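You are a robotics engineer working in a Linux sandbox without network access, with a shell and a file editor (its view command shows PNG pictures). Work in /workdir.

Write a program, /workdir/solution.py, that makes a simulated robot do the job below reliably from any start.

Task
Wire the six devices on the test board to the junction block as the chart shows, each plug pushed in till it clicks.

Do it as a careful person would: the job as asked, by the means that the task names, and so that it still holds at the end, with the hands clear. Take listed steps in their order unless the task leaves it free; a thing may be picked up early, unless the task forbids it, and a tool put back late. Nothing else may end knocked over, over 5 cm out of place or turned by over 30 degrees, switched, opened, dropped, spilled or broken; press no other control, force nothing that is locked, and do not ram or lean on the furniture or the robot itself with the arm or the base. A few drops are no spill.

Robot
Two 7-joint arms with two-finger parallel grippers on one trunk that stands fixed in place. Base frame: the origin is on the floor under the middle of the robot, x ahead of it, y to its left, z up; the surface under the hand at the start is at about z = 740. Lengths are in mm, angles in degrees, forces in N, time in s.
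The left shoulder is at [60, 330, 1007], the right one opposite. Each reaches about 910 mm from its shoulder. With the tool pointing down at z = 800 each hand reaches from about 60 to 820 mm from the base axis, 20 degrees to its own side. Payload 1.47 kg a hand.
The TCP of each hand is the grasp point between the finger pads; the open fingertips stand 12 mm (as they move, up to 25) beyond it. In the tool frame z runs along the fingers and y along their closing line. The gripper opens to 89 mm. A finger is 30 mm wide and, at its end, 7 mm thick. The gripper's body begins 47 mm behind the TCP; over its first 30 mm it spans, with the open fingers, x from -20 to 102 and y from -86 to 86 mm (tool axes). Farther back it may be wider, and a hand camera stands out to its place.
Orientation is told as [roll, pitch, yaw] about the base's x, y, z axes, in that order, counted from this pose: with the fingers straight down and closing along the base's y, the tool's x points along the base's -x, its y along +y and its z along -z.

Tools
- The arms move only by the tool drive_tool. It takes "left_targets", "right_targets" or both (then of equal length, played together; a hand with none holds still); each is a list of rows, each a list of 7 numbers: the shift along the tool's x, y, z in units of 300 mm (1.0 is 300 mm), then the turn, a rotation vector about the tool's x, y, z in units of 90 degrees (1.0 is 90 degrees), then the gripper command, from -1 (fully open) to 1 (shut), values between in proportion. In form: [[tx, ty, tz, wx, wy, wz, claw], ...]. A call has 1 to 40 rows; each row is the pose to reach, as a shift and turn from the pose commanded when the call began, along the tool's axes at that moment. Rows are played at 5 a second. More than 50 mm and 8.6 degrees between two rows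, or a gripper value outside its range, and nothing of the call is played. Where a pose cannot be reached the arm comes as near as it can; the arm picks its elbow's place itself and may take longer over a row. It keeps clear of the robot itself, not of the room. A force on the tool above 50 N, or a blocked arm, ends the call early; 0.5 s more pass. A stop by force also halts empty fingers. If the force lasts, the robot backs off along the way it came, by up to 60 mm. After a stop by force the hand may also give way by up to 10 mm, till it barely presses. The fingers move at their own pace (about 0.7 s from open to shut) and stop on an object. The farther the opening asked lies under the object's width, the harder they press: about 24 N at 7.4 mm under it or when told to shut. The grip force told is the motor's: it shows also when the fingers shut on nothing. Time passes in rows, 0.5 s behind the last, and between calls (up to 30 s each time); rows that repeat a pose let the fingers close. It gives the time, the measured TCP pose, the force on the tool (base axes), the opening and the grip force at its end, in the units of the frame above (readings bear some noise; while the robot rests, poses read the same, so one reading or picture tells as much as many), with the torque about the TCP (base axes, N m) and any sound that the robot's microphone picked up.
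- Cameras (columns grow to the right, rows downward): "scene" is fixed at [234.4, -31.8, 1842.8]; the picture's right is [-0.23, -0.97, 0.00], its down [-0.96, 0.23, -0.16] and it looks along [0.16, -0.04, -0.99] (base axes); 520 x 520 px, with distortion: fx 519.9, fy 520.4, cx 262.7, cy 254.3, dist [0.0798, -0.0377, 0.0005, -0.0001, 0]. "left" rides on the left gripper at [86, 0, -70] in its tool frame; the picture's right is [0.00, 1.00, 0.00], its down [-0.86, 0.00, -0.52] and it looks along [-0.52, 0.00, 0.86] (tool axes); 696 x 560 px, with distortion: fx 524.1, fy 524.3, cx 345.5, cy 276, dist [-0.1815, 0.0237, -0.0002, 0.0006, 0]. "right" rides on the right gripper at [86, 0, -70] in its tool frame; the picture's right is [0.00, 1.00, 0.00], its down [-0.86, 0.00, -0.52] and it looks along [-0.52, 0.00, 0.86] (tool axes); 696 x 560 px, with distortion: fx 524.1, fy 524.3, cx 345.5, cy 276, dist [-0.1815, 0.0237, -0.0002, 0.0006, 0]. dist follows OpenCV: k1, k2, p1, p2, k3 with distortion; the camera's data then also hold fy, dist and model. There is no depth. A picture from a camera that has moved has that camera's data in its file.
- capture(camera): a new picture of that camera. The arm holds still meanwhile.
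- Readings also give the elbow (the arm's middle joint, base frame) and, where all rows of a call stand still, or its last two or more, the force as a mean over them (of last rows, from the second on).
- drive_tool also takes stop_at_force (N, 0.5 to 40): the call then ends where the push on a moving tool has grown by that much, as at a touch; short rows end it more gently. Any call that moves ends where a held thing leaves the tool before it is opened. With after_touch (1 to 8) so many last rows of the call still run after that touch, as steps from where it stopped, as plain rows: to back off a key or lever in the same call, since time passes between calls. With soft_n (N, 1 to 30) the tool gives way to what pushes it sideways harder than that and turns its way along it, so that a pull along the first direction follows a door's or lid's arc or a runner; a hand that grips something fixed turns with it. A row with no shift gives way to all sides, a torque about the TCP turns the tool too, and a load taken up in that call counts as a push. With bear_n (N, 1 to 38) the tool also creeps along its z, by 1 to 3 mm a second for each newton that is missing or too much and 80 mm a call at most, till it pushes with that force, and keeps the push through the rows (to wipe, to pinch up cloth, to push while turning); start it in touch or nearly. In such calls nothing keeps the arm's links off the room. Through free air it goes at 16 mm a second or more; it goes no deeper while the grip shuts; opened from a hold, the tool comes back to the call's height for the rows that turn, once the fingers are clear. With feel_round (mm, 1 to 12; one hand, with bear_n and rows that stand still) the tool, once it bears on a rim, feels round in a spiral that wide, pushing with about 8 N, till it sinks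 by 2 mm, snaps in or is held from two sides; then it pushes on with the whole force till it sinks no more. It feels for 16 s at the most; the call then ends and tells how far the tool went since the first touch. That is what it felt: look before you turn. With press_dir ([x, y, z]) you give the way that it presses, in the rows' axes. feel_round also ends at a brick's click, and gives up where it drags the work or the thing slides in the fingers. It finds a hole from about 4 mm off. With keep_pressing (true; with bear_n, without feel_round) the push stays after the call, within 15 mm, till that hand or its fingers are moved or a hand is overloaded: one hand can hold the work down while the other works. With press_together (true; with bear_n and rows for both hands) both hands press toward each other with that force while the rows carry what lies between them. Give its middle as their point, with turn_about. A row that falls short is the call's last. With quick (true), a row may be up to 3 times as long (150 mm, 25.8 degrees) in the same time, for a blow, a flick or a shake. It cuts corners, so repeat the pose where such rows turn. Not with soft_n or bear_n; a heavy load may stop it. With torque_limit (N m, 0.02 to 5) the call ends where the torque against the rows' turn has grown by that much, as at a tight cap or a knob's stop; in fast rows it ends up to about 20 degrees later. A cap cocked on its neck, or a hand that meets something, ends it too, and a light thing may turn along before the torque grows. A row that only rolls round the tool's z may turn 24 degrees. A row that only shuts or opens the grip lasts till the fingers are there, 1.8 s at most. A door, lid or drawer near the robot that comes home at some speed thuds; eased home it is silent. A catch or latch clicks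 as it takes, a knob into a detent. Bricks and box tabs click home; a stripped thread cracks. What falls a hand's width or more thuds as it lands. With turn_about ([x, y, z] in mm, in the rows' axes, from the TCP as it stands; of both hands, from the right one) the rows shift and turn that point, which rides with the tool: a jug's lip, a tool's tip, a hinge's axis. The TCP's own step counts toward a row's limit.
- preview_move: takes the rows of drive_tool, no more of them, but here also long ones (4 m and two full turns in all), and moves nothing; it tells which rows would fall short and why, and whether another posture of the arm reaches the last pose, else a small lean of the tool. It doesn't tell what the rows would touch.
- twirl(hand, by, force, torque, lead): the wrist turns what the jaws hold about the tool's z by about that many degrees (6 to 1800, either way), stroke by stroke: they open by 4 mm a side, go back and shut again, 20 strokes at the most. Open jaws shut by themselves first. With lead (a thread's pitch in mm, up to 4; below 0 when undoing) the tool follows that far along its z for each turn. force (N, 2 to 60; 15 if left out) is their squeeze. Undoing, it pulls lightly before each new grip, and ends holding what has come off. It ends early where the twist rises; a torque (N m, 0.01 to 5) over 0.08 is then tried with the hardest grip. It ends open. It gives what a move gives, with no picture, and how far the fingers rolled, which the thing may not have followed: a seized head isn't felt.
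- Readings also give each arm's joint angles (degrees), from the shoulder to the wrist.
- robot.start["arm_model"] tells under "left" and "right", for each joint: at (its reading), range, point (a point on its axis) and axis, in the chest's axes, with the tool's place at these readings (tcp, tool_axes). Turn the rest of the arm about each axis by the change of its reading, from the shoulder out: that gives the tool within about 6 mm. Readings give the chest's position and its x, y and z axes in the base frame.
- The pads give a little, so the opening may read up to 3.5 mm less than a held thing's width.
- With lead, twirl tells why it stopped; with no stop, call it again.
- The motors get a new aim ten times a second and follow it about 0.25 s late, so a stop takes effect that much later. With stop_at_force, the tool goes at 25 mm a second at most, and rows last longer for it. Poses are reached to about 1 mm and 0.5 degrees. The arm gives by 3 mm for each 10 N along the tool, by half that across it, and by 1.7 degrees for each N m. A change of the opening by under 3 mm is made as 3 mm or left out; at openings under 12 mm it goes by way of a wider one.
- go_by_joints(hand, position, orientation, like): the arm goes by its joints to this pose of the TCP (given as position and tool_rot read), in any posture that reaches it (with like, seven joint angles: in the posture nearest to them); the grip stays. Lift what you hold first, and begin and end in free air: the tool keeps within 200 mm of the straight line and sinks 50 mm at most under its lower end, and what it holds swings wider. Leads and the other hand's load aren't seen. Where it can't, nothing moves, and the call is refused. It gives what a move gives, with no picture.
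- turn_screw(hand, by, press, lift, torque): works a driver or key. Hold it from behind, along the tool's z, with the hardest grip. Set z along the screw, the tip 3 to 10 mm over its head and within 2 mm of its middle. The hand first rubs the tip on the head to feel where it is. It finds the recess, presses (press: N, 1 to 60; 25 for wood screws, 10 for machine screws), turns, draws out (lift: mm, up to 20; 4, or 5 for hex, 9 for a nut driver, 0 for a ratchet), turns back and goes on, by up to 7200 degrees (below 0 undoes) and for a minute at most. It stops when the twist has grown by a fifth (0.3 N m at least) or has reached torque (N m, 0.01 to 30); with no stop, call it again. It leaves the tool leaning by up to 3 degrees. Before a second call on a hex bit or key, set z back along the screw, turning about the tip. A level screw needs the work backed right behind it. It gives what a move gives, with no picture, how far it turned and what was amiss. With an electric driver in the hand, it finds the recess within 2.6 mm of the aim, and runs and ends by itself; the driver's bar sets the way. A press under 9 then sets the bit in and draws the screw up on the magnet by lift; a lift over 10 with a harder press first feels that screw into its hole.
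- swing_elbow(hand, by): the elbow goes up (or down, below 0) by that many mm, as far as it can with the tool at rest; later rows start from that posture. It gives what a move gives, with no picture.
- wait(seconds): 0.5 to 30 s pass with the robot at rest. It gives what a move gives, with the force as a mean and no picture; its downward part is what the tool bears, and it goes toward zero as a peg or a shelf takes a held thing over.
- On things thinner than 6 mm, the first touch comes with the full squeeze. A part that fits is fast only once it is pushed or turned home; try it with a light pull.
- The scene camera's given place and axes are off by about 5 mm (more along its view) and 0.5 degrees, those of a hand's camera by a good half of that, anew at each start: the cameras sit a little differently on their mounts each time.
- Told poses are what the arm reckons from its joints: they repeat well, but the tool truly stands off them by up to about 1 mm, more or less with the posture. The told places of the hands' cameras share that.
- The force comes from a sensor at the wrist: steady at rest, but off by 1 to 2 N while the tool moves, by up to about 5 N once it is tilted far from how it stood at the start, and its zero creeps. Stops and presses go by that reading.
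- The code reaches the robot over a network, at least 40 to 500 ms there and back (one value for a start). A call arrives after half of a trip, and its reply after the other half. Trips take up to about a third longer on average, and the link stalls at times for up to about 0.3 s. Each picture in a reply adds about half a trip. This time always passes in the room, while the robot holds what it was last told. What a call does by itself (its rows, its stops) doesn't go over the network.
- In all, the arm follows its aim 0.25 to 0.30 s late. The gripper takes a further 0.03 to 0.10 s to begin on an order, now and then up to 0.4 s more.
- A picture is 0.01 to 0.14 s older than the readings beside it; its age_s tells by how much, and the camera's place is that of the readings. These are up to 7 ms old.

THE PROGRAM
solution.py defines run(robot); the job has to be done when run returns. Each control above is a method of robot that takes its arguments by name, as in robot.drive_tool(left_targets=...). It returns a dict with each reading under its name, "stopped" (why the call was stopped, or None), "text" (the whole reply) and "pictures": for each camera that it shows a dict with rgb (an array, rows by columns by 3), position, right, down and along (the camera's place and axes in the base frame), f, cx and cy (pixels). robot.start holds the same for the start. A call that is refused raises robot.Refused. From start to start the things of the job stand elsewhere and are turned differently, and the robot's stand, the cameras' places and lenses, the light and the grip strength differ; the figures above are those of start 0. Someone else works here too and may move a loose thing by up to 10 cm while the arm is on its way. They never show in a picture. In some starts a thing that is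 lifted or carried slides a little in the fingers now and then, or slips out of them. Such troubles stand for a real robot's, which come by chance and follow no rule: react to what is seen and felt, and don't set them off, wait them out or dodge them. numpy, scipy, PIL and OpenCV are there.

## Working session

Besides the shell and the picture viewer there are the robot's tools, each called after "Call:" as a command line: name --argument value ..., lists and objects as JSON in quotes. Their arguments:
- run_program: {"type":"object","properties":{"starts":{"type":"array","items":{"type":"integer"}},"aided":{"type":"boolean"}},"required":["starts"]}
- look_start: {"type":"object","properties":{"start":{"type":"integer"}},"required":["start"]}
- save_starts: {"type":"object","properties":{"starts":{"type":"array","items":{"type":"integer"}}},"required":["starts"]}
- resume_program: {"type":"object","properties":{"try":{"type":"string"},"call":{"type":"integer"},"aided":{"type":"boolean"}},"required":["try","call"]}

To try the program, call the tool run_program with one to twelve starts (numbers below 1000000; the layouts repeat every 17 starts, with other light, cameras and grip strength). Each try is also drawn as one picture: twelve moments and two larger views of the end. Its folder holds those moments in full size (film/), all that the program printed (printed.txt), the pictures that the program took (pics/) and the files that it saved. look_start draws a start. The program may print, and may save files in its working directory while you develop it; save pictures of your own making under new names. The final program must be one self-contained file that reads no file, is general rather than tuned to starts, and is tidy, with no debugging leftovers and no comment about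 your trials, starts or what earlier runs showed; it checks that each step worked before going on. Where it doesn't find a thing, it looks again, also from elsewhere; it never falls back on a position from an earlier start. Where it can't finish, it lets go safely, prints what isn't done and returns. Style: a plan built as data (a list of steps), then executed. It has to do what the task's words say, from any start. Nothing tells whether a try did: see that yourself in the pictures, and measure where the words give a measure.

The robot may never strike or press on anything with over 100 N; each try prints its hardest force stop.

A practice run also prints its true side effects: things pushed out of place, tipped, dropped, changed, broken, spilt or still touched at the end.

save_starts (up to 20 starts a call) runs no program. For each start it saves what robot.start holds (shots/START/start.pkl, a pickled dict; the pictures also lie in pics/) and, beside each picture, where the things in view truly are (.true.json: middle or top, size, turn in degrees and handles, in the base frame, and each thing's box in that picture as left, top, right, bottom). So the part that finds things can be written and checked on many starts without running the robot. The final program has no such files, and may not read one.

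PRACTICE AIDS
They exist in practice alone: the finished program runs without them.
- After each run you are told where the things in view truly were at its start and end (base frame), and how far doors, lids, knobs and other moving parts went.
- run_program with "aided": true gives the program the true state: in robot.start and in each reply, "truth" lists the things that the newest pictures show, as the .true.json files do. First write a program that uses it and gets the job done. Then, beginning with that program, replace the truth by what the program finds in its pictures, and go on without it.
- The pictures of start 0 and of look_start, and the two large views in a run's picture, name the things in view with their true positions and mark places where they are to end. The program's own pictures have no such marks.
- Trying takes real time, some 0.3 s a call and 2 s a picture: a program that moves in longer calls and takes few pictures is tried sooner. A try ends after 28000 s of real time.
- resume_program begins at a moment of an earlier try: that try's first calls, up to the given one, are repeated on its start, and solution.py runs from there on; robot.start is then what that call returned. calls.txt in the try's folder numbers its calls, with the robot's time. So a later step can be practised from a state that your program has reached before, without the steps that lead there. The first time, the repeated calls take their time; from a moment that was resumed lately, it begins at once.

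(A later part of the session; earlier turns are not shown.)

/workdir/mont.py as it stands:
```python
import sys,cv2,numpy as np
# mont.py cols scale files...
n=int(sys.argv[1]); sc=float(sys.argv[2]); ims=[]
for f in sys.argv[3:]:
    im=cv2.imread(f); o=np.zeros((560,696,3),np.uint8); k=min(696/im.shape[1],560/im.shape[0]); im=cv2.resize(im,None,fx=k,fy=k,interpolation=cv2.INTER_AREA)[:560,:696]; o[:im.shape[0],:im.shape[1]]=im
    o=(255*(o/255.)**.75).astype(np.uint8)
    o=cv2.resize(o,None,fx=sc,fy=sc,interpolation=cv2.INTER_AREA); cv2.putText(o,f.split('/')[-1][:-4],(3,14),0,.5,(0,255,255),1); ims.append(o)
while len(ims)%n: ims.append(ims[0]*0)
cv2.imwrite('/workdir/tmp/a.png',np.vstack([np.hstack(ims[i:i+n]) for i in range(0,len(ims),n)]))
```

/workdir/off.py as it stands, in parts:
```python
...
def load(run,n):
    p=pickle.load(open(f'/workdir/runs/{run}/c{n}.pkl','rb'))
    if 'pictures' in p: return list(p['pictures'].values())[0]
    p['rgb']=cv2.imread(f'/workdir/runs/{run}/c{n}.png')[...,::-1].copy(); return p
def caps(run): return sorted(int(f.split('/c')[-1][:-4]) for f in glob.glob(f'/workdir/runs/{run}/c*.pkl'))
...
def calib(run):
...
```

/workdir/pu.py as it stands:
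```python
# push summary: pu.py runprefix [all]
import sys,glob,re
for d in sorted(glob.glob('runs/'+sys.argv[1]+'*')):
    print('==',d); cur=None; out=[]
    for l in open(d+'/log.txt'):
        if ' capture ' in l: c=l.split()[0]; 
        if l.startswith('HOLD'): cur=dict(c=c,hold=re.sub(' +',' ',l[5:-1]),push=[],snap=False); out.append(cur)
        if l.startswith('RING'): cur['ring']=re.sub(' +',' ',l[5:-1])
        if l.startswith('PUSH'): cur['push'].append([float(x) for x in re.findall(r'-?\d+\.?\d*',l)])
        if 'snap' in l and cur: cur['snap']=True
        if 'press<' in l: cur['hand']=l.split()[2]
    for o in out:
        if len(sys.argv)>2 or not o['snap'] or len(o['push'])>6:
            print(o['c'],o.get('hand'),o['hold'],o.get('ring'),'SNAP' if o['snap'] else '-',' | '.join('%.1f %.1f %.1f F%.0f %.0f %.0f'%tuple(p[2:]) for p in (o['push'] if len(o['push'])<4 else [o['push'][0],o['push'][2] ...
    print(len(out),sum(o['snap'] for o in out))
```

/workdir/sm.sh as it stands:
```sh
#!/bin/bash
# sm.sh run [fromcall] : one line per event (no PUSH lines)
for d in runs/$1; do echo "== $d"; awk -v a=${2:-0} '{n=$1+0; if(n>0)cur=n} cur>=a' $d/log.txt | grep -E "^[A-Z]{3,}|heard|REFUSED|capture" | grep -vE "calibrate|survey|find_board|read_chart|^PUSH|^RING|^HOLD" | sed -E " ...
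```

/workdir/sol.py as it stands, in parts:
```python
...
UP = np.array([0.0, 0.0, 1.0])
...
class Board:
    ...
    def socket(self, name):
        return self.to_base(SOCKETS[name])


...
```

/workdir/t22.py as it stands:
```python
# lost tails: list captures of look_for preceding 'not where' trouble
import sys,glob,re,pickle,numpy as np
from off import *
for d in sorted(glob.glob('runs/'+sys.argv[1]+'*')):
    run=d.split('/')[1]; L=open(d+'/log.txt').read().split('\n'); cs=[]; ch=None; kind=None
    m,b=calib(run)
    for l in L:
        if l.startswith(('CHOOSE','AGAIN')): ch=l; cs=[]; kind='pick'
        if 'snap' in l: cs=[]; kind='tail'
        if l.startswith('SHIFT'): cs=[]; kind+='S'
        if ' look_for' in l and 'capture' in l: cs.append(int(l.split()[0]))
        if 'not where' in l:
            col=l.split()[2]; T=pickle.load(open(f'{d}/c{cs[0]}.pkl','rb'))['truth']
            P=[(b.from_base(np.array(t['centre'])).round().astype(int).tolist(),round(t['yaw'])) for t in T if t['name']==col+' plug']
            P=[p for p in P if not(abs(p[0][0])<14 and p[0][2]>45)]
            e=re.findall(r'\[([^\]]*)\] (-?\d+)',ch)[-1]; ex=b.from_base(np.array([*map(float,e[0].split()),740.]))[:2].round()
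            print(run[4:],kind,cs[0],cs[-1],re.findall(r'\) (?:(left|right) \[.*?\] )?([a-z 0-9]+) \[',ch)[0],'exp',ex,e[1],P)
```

```bash
cd /workdir; export OMP_NUM_THREADS=1; cat > t35.py <<'EOF'
# history of the plug in a socket: t35.py run socket
from off import *; from sol import *; import sys
run,s=sys.argv[1:3]; m,b=calib(run); q=b.socket(s)+16*UP; last=None
for c in caps(run):
    p=pickle.load(open(f'runs/{run}/c{c}.pkl','rb'))
    for t in p['truth']:
        if 'plug' in t['name'] and np.linalg.norm(t['centre']-q)<12:
            k=(t['centre'],t.get('tilt'))
            if k!=last: print(c,p['who'][:10],k); last=k
EOF
python3 t35.py 022_start34 "tag scanner" | head -12; python3 t35.py 020_start37 "port 4" | head; ./sm.sh 022_start34 330 | cut -c1-500; fs=""; for c in $(grep "check_sockets.*capture left" runs/022_start34/log.txt | tail -1 | cut -d' ' -f1); do fs="runs/022_start34/c$c.png"; done; python3 mont.py 1 1.5 $fs
```

```text
390 plug_in<fi ([560.0, 0.0, 809.0], 0)
501 plug_in<la ([560.0, 2.0, 811.0], 5)
539 check_sock ([560.0, 2.0, 811.0], 4)
404 survey<beg ([567.0, -17.0, 795.0], 3)
443 look_for<p ([568.0, -15.0, 796.0], 4)
== runs/022_start34
#333 L snap;c339;F None;c341;Fw None;c343;Fw None;c345;Fw None;!grey plug is not where it should be
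AGAIN tag-1 tag scanner [388 161] 142;#360 L pop;c369;#376 L snap;c382;F [-26, 16], -9;c390;#396 L snap
CHOOSE light-4 left [295 -90] light barrier [425 258] 130 6 2;c413;F [1, 0], -1, 0.35;SHIFT left [296 -90] -174 [ 340 -205] -144 -3.7 0.0 180 [0.35, 0.99, 0.35];!fingers did not come down on the table
CHOOSE light-4 left [310 -72] light barrier [425 258] 130 11 2;c430;F [-1, 0], 0, 0.37;SHIFT left [310 -71] 164 [345 -0 ] 144 -33 0.0 180 [0.37, 0.61, 0.16];c443;ok;c456;#465 L snap;c471;F None;c473;Fw None;c475;Fw None;c477;Fw None;!grey plug is not where it should be
AGAIN light-4 port 4 [396 -5.6] 142;#492 L pop;c501;#507 L snap;c513;F [-34, 56], -13;c516;ok;c524;#533 L snap;c539;c542;c545;c548;c550;
```

View /workdir/tmp/a.png

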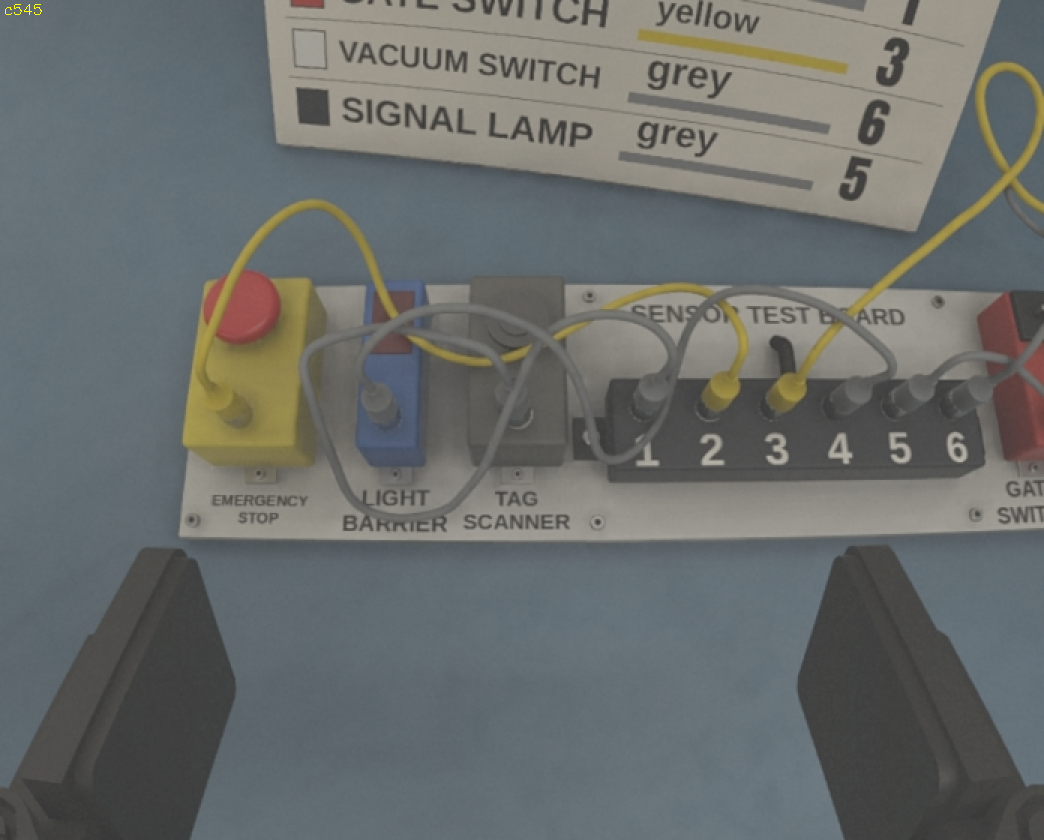

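```bash
cd /workdir; export OMP_NUM_THREADS=1; python3 t22.py 022 2>&1 | cut -c1-170 | head -12; python3 t23.py 022 | awk '$1!=999' | sed -E 's/ +/ /g' | awk '{print}' | cut -c1-60 | sort -k4,4 | head -50 | cut -d' ' -f2,4- | tr '\n' ';'; grep -B4 -A3 "TROUBLE.*out of reach" runs/022_start49/log.txt | sed -E "s/ +/ /g; s/F \[[^]]*\]//" | cut -c1-260; python3 pu.py 022 | grep -v "^==" | cut -c1-170 | head -20
```

```text
start34 tail 339 345 ('left', 'port 1') exp [-172.  245.] 142 [([-272, 58, 11], -6), ([-259, 78, 9], -107), ([-310, 226, -12], -102)]
start34 tail 471 477 ('left', 'light barrier') exp [-143.  407.] 130 [([-310, 376, -11], 73)]
start36 tail 182 188 ('right', 'port 6') exp [-172. -246.] -142 [([-247, 80, 7], -22), ([-208, 64, 7], -22), ([-309, -223, -13], 78), ([-149, 114, 7], 155), ([-111, 97, 7
start36 tail 415 421 ('left', 'light barrier') exp [-143.  408.] 130 [([-310, 373, -13], -86)]
start38 tail 338 344 ('left', 'port 1') exp [-172.  245.] 142 [([-201, -380, 9], 100), ([-184, -356, 9], 78), ([-310, 221, -10], -115)]
start38 tail 453 459 ('right', 'port 4') exp [-172. -178.] -142 [([-310, -155, -13], -56)]
start45 tail 381 387 ('left', 'light barrier') exp [-143.  408.] 130 [([-309, 375, -12], -86)]
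start49 tail 419 425 ('left', 'light barrier') exp [-143.  408.] 130 [([-309, 371, -14], -86)]
36 emerge 122 0 (249, -2, 22);40 emerge 122 0 (253, -4, 22);45 emerge 122 0 (244, 2, 30);49 emerge 122 0 (166, -19, 25);38 emerge 122 0 (233, 13, 45);36 gate s -142 0 (229, -5, 21);34 gate s -138 0 (234, -2, 12);34 light 130 1 ('edge', [(342, 22)]);36 light 130 0 ('edge', [(341, 22)]);45 light 130 0 ('edge', [(341, 22)]);49 light 130 0 ('edge', [(339, 23)]);43 light 130 1 (253, -10, -7);38 port 4 -142 1 ('edge', [(339, 14)]);49 port 3 130 0 (262, -4, 26);38 port 3 142 1 (206, -1, -7);34 port 1 142 0 ('edge', [(341, 14)]);44 port 3 142 0 (248, -8, 12);49 port 1 142 0 (262, 13, 24);40 port 1 142 0 (256, -5, 15);40 port 5 142 0 (265, 1, 22);44 port 6 -146 0 (243, -1, 28);36 port 6 -142 0 ('edge', [(338, 14)]);36 port 1 142 0 (202, -14, 7);38 port 6 -142 0 (253, -13, -2);44 port 2 146 0 (214, -3, 18);45 port 1 142 0 (252, -6, -10);34 port 2 146 0 (232, -2, 16);43 port 2 146 0 (156, 0, 27);44 port 1 142 0 (274, 4, 27);38 port 1 142 0 ('edge', [(339, 15)]);40 port 3 142 1 (137, 7, 34);43 port 3 142 0 (211, -3, -3);45 port 3 142 1 (224, -3, 2);40 port 6 146 0 (276, -8, 11);38 signal -122 0 (184, 12, 84);43 signal -138 0 (192, 30, 51);44 signal -122 0 (210, 29, 54);34 signal -138 0 (163, -13, 16);36 signal -122 0 (258, 0, 25);49 signal -122 0 (256, -7, 18);45 signal -122 0 (227, -6, 17);43 vacuum -146 0 (268, 2, 23);49 vacuum -130 0 (238, -7, 26);219 take<lift R t391/643 [305.7 322.2 768.7] [ 0 -20 72]  w 28.5 j [ 80 48 -13 89 22 26 163] 
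220 grip<shut_on R t392/644 [305.6 322.2 769.6] [ 0 -20 72]  w 14.4 j [ 80 48 -13 89 22 26 163] 
221 take<lift R t394/647 [307.1 321.7 868.5] [ 0 -20 71]  w 14.4 j [ 83 38 -17 88 19 36 166] 
222 lay_and_plug_in<begin R t397/654 [ 292.6 302.2 1005.9] [ 0 1 132]  w 14.4 j [ 72 57 -6 24 5 100 116] ['right hand out of reach, approached as far as the arm can: row 12 (row 12: the arm is stretched; short by 12.0 mm and 6.0 degrees)']
TROUBLE the right hand did not arrive (out of reach)
223 set_down<lay_down R t404/671 [ 398. -147.5 794.5] [ 0 -20 -75]  w 14.8 j [ 41 8 -4 140 -27 43 -47] 
224 touch<set_down R t407/679 [ 398.3 -147.2 769.4] [ 0 -20 -75]  w 14.8 j [ 41 12 -5 140 -28 40 -45] ["stopped in row 14 (right hand): the force on the tool changed by as much as was asked; the commanded pose now lies on the row's line, as far along as "]
225 set_down<lay_down R t408/682 [ 397.4 -147.7 770.4] [ 0 -20 -75]  w 14.8 j [ 41 11 -5 140 -28 40 -45] 
245 R [ 1. 0.4 -1. ] -0.77 gate switch [-0.6 0.1 0. ] - 0.9 0.6 -0.6 F1 -1 8 | -1.6 0.6 -1.1 F-1 -2 13 | -1.7 0.7 -1.3 F-2 -1 15 3
277 R [ 3.6 -0.8 1.5] -0.58 port 3 [ 0.2 0.2 -0. ] - 0.9 0.6 1.1 F-2 -1 7 | 0.9 0.6 1.1 F-1 -1 11 | 0.8 0.7 1.1 F0 -2 17 3
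16 14
14 14
14 14
174 L [ 0.8 1.6 -1.5] -0.78 port 6 None - -0.1 0.2 -2.6 F-1 3 6 | -0.1 -0.1 -4.3 F-0 3 16 | -0.5 -0.2 -9.0 F5 -0 28 12
13 12
12 12
12 12
13 13
13 13
```

```bash
cd /workdir; ls; wc -l src/*.py; cat mk.sh
```

```text
__pycache__
cal0.py
dev.py
e1.py
e2.py
e3.py
e4.py
e5.py
e6.py
e7.py
e8.py
ed.py
k1.py
k2.py
k3.py
k3b.py
k4.py
k5.py
k6.py
k7.py
lg.sh
lib0.py
mk.sh
mkjob.py
mont.py
off.py
pics
pu.py
runs
shots
sm.sh
sol.py
solution.py
src
start0
t1.py
t10.py
t11.py
t12.py
t13.py
t14.py
t15.py
t16.py
t17.py
t18.py
t19.py
t2.py
t20.py
t21.py
t22.py
t23.py
t24.py
t25.py
t26.py
t27.py
t28.py
t29.py
t3.py
t30.py
t31.py
t33.py
t34.py
t35.py
t4.py
t5.py
t6.py
t7.py
t8.py
t9.py
tmp
  263 src/10_base.py
  158 src/20_plugs.py
   71 src/25_map.py
  104 src/30_chart.py
  230 src/40_hand.py
  280 src/45_ways.py
  398 src/50_job.py
 1504 total
#!/bin/bash
# mk.sh [experiment.py] : dev build ; mk.sh final : plain build
cd /workdir
if [ "$1" = final ]; then cat src/*.py > solution.py; else cat src/*.py $1 dev.py > solution.py; fi
cat src/*.py > sol.py; python3 -m py_compile solution.py
```

```bash
cd /workdir; cat src/10_base.py; cat src/30_chart.py
```

```text
"""Wire the six devices on the test board to the junction block, as the chart shows.

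The hand cameras find the board, calibrate themselves on its sockets and read the chart.
Each lead is then lifted clear of the others by one plug, its other plug is laid on a free
spot (so it is certain which plug belongs to it), and both are pushed in till they click.
Lengths are in mm, angles in degrees, forces in N.
"""
from contextlib import suppress
from dataclasses import dataclass, replace
from itertools import product
from typing import Callable

import cv2
import numpy as np
from scipy import ndimage
from scipy.optimize import least_squares, linear_sum_assignment, minimize
from scipy.spatial.transform import Rotation

UP = np.array([0.0, 0.0, 1.0])
TABLE_Z = 740.0
TRAVEL_Z = TABLE_Z + 190.0
TRUNK = np.array([-120.0, 0.0])

# The board, from the middle of its block: ahead, to the left, and above the table.
SOCKETS = {
    "emergency stop": (-8.0, 290.0, 53.2),
    "light barrier": (-8.0, 215.0, 49.8),
    "tag scanner": (-8.0, 150.0, 54.0),
    "gate switch": (-8.0, -150.0, 46.0),
    "vacuum switch": (-8.0, -215.0, 44.3),
    "signal lamp": (-8.0, -290.0, 44.0),
    **{f"port {n}": (0.0, 119.0 - 34.0 * n, 40.0) for n in range(1, 7)},
}
PORTS = [name for name in SOCKETS if name.startswith("port")]
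HOLE_RADIUS = 4.9
PLATE_FRONT, PLATE_BACK, PLATE_END = -62.0, 88.0, 335.0

# The gripper.
FULL_OPENING = 89.0
FINGER_REACH = 25.0
FINGER_HALF_WIDTH = 15.0
FINGER_THICKNESS = 7.0
CAMERA_PLACE = np.array([86.0, 0.0, -70.0])
CAMERA_LEAN = 31.0


class Trouble(Exception):
    """A step did not work; its message tells what was seen or felt."""


# ---------------------------------------------------------------- geometry

def unit(vector):
    return np.asarray(vector, float) / np.linalg.norm(vector)


def level(azimuth):
    """The level unit vector toward an azimuth."""
    return np.array([np.cos(np.radians(azimuth)), np.sin(np.radians(azimuth)), 0.0])


def azimuth_of(vector):
    return np.degrees(np.arctan2(vector[1], vector[0]))


def wrap(angle):
    return (angle + 180.0) % 360.0 - 180.0


def tool_axes(azimuth, tilt):
    """The tool's axes with its camera toward the azimuth and its fingers raised that way by the tilt."""
    sine, cosine = np.sin(np.radians(tilt)), np.cos(np.radians(tilt))
    x, z = cosine * level(azimuth) + sine * UP, sine * level(azimuth) - cosine * UP
    return np.column_stack([x, np.cross(z, x), z])


FINGERS_DOWN = tool_axes(180.0, 0.0)


@dataclass
class Pose:
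    """A pose of the TCP. The azimuth is not wrapped, as it also tells which way the wrist is wound."""
    place: np.ndarray
    azimuth: float
    tilt: float

    @property
    def axes(self):
        return tool_axes(self.azimuth, self.tilt)

    def shifted(self, shift):
        return Pose(self.place + shift, self.azimuth, self.tilt)

    def at_height(self, z):
        return self.shifted((z - self.place[2]) * UP)

    def rows_to(self, other, speed):
        """How many rows the way to another pose takes at a speed (mm/s)."""
        return max(np.linalg.norm(other.place - self.place) / (speed / 5.0),
                   np.hypot(other.azimuth - self.azimuth, other.tilt - self.tilt) / 7.5)

    def toward(self, other, share):
        return Pose(self.place + share * (other.place - self.place),
                    self.azimuth + share * (other.azimuth - self.azimuth),
                    self.tilt + share * (other.tilt - self.tilt))


def looking_at(target, distance, azimuth=0.0, tilt=CAMERA_LEAN):
    """The pose that has the target on the hand camera's axis."""
    sight = tool_axes(azimuth, tilt - CAMERA_LEAN)[:, 2]
    return Pose(target - distance * sight - tool_axes(azimuth, tilt) @ CAMERA_PLACE, azimuth, tilt)


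@dataclass
class Board:
    """Where the middle of the block stands on the table, and how the board is turned."""
    origin: np.ndarray
    yaw: float

    @property
    def axes(self):
        return np.column_stack([level(self.yaw), level(self.yaw + 90.0), UP])

    def to_base(self, points):
        return self.origin + np.asarray(points, float) @ self.axes.T

    def from_base(self, points):
        return (points - self.origin) @ self.axes

    def spans(self, points, margin=0.0):
        """Which points lie over the board's plate, or within a margin of it."""
        ahead, left, _ = np.moveaxis(self.from_base(points), -1, 0)
        return (ahead > PLATE_FRONT - margin) & (ahead < PLATE_BACK + margin) & (np.abs(left) < PLATE_END + margin)

    def socket(self, name):
        return self.to_base(SOCKETS[name])


# ---------------------------------------------------------------- pictures

class View:
    """A picture with its camera; the mount error (shift, then turn) corrects the camera's told place."""

    def __init__(self, picture, mount_error=np.zeros(6), opening=FULL_OPENING):
        self.rgb, self.opening = picture["rgb"], opening
        told = np.column_stack([picture["right"], picture["down"], picture["along"]])
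        self.place = picture["position"] + told @ mount_error[:3]
        self.axes = told @ Rotation.from_rotvec(mount_error[3:], degrees=True).as_matrix()
        self.focus = np.array([picture["f"], picture["fy"]])
        self.centre = np.array([picture["cx"], picture["cy"]])
        self.lens = np.asarray(picture["dist"], float)

    def pixels(self, points):
        local = (points - self.place) @ self.axes
        depth = np.maximum(local[..., 2], 1e-3)
        x, y = local[..., 0] / depth, local[..., 1] / depth
        k1, k2, p1, p2, k3 = self.lens
        r2 = np.minimum(x * x + y * y, 1.5)
        radial = 1 + r2 * (k1 + r2 * (k2 + r2 * k3))
        bent = np.stack([x * radial + 2 * p1 * x * y + p2 * (r2 + 2 * x * x),
                         y * radial + 2 * p2 * x * y + p1 * (r2 + 2 * y * y)], axis=-1)
        return bent * self.focus + self.centre

    def sees(self, points, margin=2):
        pixels = self.pixels(points)
        return np.all((pixels >= margin) & (pixels < np.array(self.rgb.shape[1::-1]) - margin), axis=-1)

    def shows(self, points):
        """Which points are in the picture and not behind the fingers."""
        right, down, along = np.moveaxis((points - self.place) @ self.axes, -1, 0)
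        sine, cosine = np.sin(np.radians(CAMERA_LEAN)), np.cos(np.radians(CAMERA_LEAN))
        inward, outward = cosine * down + sine * along, cosine * along - sine * down
        reach = np.interp(self.opening, [45.0, FULL_OPENING], [FINGER_REACH, 12.0])
        to_tips = (reach + 2.0 - CAMERA_PLACE[2]) / np.maximum(outward, 1e-6)
        to_far_side = (CAMERA_PLACE[0] + FINGER_HALF_WIDTH + 5.0) / np.maximum(inward, 1e-6)
        hidden = ((to_tips * inward > CAMERA_PLACE[0] - FINGER_HALF_WIDTH - 2.0)
                  & (np.abs(right) * np.minimum(to_tips, to_far_side) > self.opening / 2 - 5.0))
        return self.sees(points) & ~hidden

    def sample(self, points, image=None):
        """The picture's values at a two-dimensional array of points."""
        pixels = np.clip(self.pixels(points), -10, 2000).astype(np.float32)
        image = self.rgb.astype(np.float32) if image is None else image
        return cv2.remap(image, pixels[..., 0], pixels[..., 1], cv2.INTER_LINEAR,
                         borderMode=cv2.BORDER_REPLICATE)


def grid(centre, half_x, half_y, step, x_axis=level(0.0), y_axis=level(90.0)):
    """A rectangular array of points round a centre."""
    xs, ys = (np.arange(-round(half / step), round(half / step) + 1) * step for half in (half_x, half_y))
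    return centre + xs[:, None, None] * x_axis + ys[None, :, None] * y_axis


def ring_response(grey, step):
    """For each pixel, how well a dark hole of a socket's size in a lighter ring is centred on it."""
    slope_x, slope_y = np.gradient(ndimage.gaussian_filter(np.log(grey + 10.0), 0.4 / step), step)
    offsets = grid(np.zeros(3), HOLE_RADIUS + 1.5, HOLE_RADIUS + 1.5, step)[..., :2].astype(np.float32)
    radius = np.linalg.norm(offsets, axis=-1) + 1e-6
    weight = np.exp(-0.5 * ((radius - HOLE_RADIUS) / max(0.3, 0.5 * step)) ** 2)
    weight /= weight.sum()
    softening = np.hypot(np.hypot(slope_x, slope_y), 0.08)
    return sum(cv2.filter2D(slope / softening, -1, weight * offsets[..., i] / radius)
               for i, slope in enumerate((slope_x, slope_y)))


def find_ring(view, expected, search):
    """The middle of the socket near an expected point, at that height; None if it does not show."""
    step, border = 0.25, 28
    if not view.sees(expected, 30):
        return None
    points = grid(expected, search + border * step, search + border * step, step)
    response = ring_response(view.sample(points).mean(axis=-1), step)
    inner = response[border:-border, border:-border]
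    i, j = np.add(np.unravel_index(inner.argmax(), inner.shape), border)
    if response[i, j] < 0.62:
        return None
    top = np.maximum(response[i - 4:i + 5, j - 4:j + 5] - 0.9 * response[i, j], 0.0)
    return np.average(points[i - 4:i + 5, j - 4:j + 5].reshape(-1, 3), axis=0, weights=top.ravel())


def find_board(views):
    """Find the block's row of six ports in views from above."""
    points = grid(np.array([570.0, 0.0, TABLE_Z + SOCKETS["port 1"][2]]), 200, 500, 1.0)
    response = np.max([ring_response(view.sample(points).mean(axis=-1), 1.0) * view.sees(points, 10)
                       for view in views], axis=0)
    response = ndimage.maximum_filter(response, 3)
    best_score, best = 0.55, None
    for yaw in np.arange(-40.0, 40.1, 1.0):
        offsets = Board(np.zeros(3), yaw).to_base([SOCKETS[port] for port in PORTS])
        scores = [np.roll(response, -np.round(offset[:2]).astype(int), axis=(0, 1)) for offset in offsets]
        score = (np.mean(scores, axis=0) + np.min(scores, axis=0)) / 2
        spot = np.unravel_index(score.argmax(), score.shape)
        if score[spot] > best_score:
            best_score, best = score[spot], Board(np.append(points[spot][:2], TABLE_Z), yaw)
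    return best


def fit_mount(pictures, board):
    """A camera's mount error and the board's place, such that all pictures agree on the sockets."""
    def unpack(values):
        return values[:6], Board(values[6:9], values[9])

    def misses(values):
        mount_error, trial = unpack(values)
        views = [View(picture, mount_error) for picture in pictures]
        pixels = [views[i].pixels(trial.socket(name)) - seen for i, name, seen in sightings]
        return np.concatenate(pixels + [mount_error / [10, 10, 10, 1, 1, 1]])

    values = np.concatenate([np.zeros(6), board.origin, [board.yaw]])
    for search in (11.0, 4.0):
        mount_error, board = unpack(values)
        sightings = []
        for i, picture in enumerate(pictures):
            view = View(picture, mount_error)
            rings = {name: find_ring(view, board.socket(name), search) for name in SOCKETS}
            sightings += [(i, name, view.pixels(ring)) for name, ring in rings.items() if ring is not None]
        if len({i for i, _, _ in sightings}) < 3:
            raise Trouble("the sockets show in too few pictures")
        fit = least_squares(misses, values, loss="soft_l1", f_scale=0.5)
        values = fit.x
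    if np.median(np.abs(fit.fun)) > 1.0:
        raise Trouble("the pictures disagree on the sockets")
    return unpack(values)


# ---------------------------------------------------------------- the chart

CHART_WIDTH, CHART_HEIGHT, CHART_LEAN = 420.0, 297.0, 30.0
# Each row of the chart begins with a patch in its device's colour; here as shares of the paper's light.
DEVICE_COLOURS = {
    "emergency stop": (0.97, 0.88, 0.35),
    "light barrier": (0.38, 0.52, 0.85),
    "tag scanner": (0.48, 0.5, 0.5),
    "gate switch": (0.83, 0.37, 0.37),
    "vacuum switch": (1.0, 1.0, 1.0),
    "signal lamp": (0.32, 0.32, 0.34),
}
DIGITS = [
    ".###. .###. .###. ..##. ##### .###.",
    "####. ##.## ##.## ..##. ##... ##.##",
    "..##. ...## ...## .###. ####. ##...",
    "..##. ..##. ..##. .#.#. ##.## #####",
    "..##. .##.. ...## ##.#. ...## ##.##",
    "..##. ##... ##.## ##### ##.## ##.##",
    "..##. ##### .###. ...#. .###. .###.",
]


@dataclass
class Link:
    """One row of the chart."""
    device: str
    colour: str
    port: str

    @property
    def side(self):
        """1 for a device on the left of the block, -1 for one on its right."""
        return np.sign(SOCKETS[self.device][1])

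    @property
    def sockets(self):
        return {self.device, self.port}


def find_chart(view, board):
    """The middle of the chart's foot on the table, and the way that its back faces."""
    step = 2.0
    points = grid(board.to_base([PLATE_BACK + 140.0, 0.0, 2.0]), 130, 560, step)
    cover = (TableView(view).covered(points) - 0.5) * view.shows(points)
    offsets = grid(np.zeros(3), 130, 250, step)
    best_score, best = 0.6, None
    for facing in np.arange(-35.0, 35.1, 1.0):
        behind, aside = offsets @ level(facing), np.abs(offsets @ level(facing + 90.0)) - CHART_WIDTH / 2
        paper = (behind > 0.0) & (behind < 10.0) & (aside < 0.0)
        before = (behind < 0.0) & (behind > -10.0) & (aside < 0.0)
        ends = (behind > 2.0) & (behind < 10.0) & (np.abs(aside) < 20.0)
        kernel = paper / paper.sum() - before / before.sum() - 0.5 * np.sign(aside) * ends / ends.sum()
        score = cv2.filter2D(cover, -1, kernel, borderType=cv2.BORDER_CONSTANT)
        spot = np.unravel_index(score.argmax(), score.shape)
        if score[spot] > best_score:
            best_score, best = score[spot], (points[spot], facing)
    if best is None:
        raise Trouble("the chart is not in view")
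    return best


def likeness_to_digits(ink):
    """How much a patch of ink looks like each of the digits 1 to 6."""
    def standard(patch):
        patch = cv2.GaussianBlur(cv2.resize(np.float32(patch), (15, 28), interpolation=cv2.INTER_AREA), (0, 0), 1.5)
        return unit((patch - patch.mean()).ravel())

    shapes = np.array([[list(word) for word in line.split()] for line in DIGITS]).swapaxes(0, 1) == "#"
    return [standard(ink) @ standard(shape[:, shape.any(axis=0)]) for shape in shapes]


def read_chart(view, foot, facing):
    """The chart's rows: the patch tells the device, the bar the lead's colour and the digit the port."""
    rise = tool_axes(facing, 180.0 - CHART_LEAN)[:, 2]
    points = grid(foot + rise * CHART_HEIGHT / 2, CHART_HEIGHT / 2, CHART_WIDTH / 2 + 20.0, 1.0,
                  -rise, level(facing - 90.0))
    face = view.sample(points)
    paper = cv2.blur(cv2.morphologyEx(cv2.blur(face, (3, 3)), cv2.MORPH_CLOSE, np.ones((45, 45))), (15, 15))
    face = face / (paper + 1.0)
    labels, _ = ndimage.label(face.mean(axis=-1) < 0.6)
    boxes = [(rows, columns) for rows, columns in ndimage.find_objects(labels)
             if 22 < rows.stop - rows.start < 38 and 6 < columns.stop - columns.start < 25
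             and rows.start > 45 and columns.start > 360 and view.shows(points[rows, columns]).all()]
    if len(boxes) != len(PORTS):
        raise Trouble("the chart's port numbers are not all legible")
    patches, colours = [], []
    for rows, columns in boxes:
        row, column = (rows.start + rows.stop) // 2, (columns.start + columns.stop) // 2
        patch = np.s_[row - 6:row + 7, column - 352:column - 339]
        if not view.shows(points[patch]).all():
            raise Trouble("the chart's devices are not all in view")
        patches.append(np.median(face[patch], axis=(0, 1)))
        red, green, blue = np.median(face[row + 2:row + 17, column - 130:column - 40], axis=1).T
        colours.append("yellow" if np.max((red + green) / 2 - blue) > 0.25 else "grey")
    unlike = np.linalg.norm(np.array(patches)[:, None] - np.array(list(DEVICE_COLOURS.values())), axis=-1)
    likeness = np.array([likeness_to_digits(face[box].mean(axis=-1) < 0.6) for box in boxes])
    devices, ports = linear_sum_assignment(unlike)[1], likeness.argmax(axis=1)
    if len(set(ports)) < len(PORTS) or unlike[np.arange(len(boxes)), devices].max() > 0.35:
        raise Trouble("the chart's rows make no sense")
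    return [Link(list(DEVICE_COLOURS)[device], colour, PORTS[port])
            for device, colour, port in zip(devices, colours, ports)]
```

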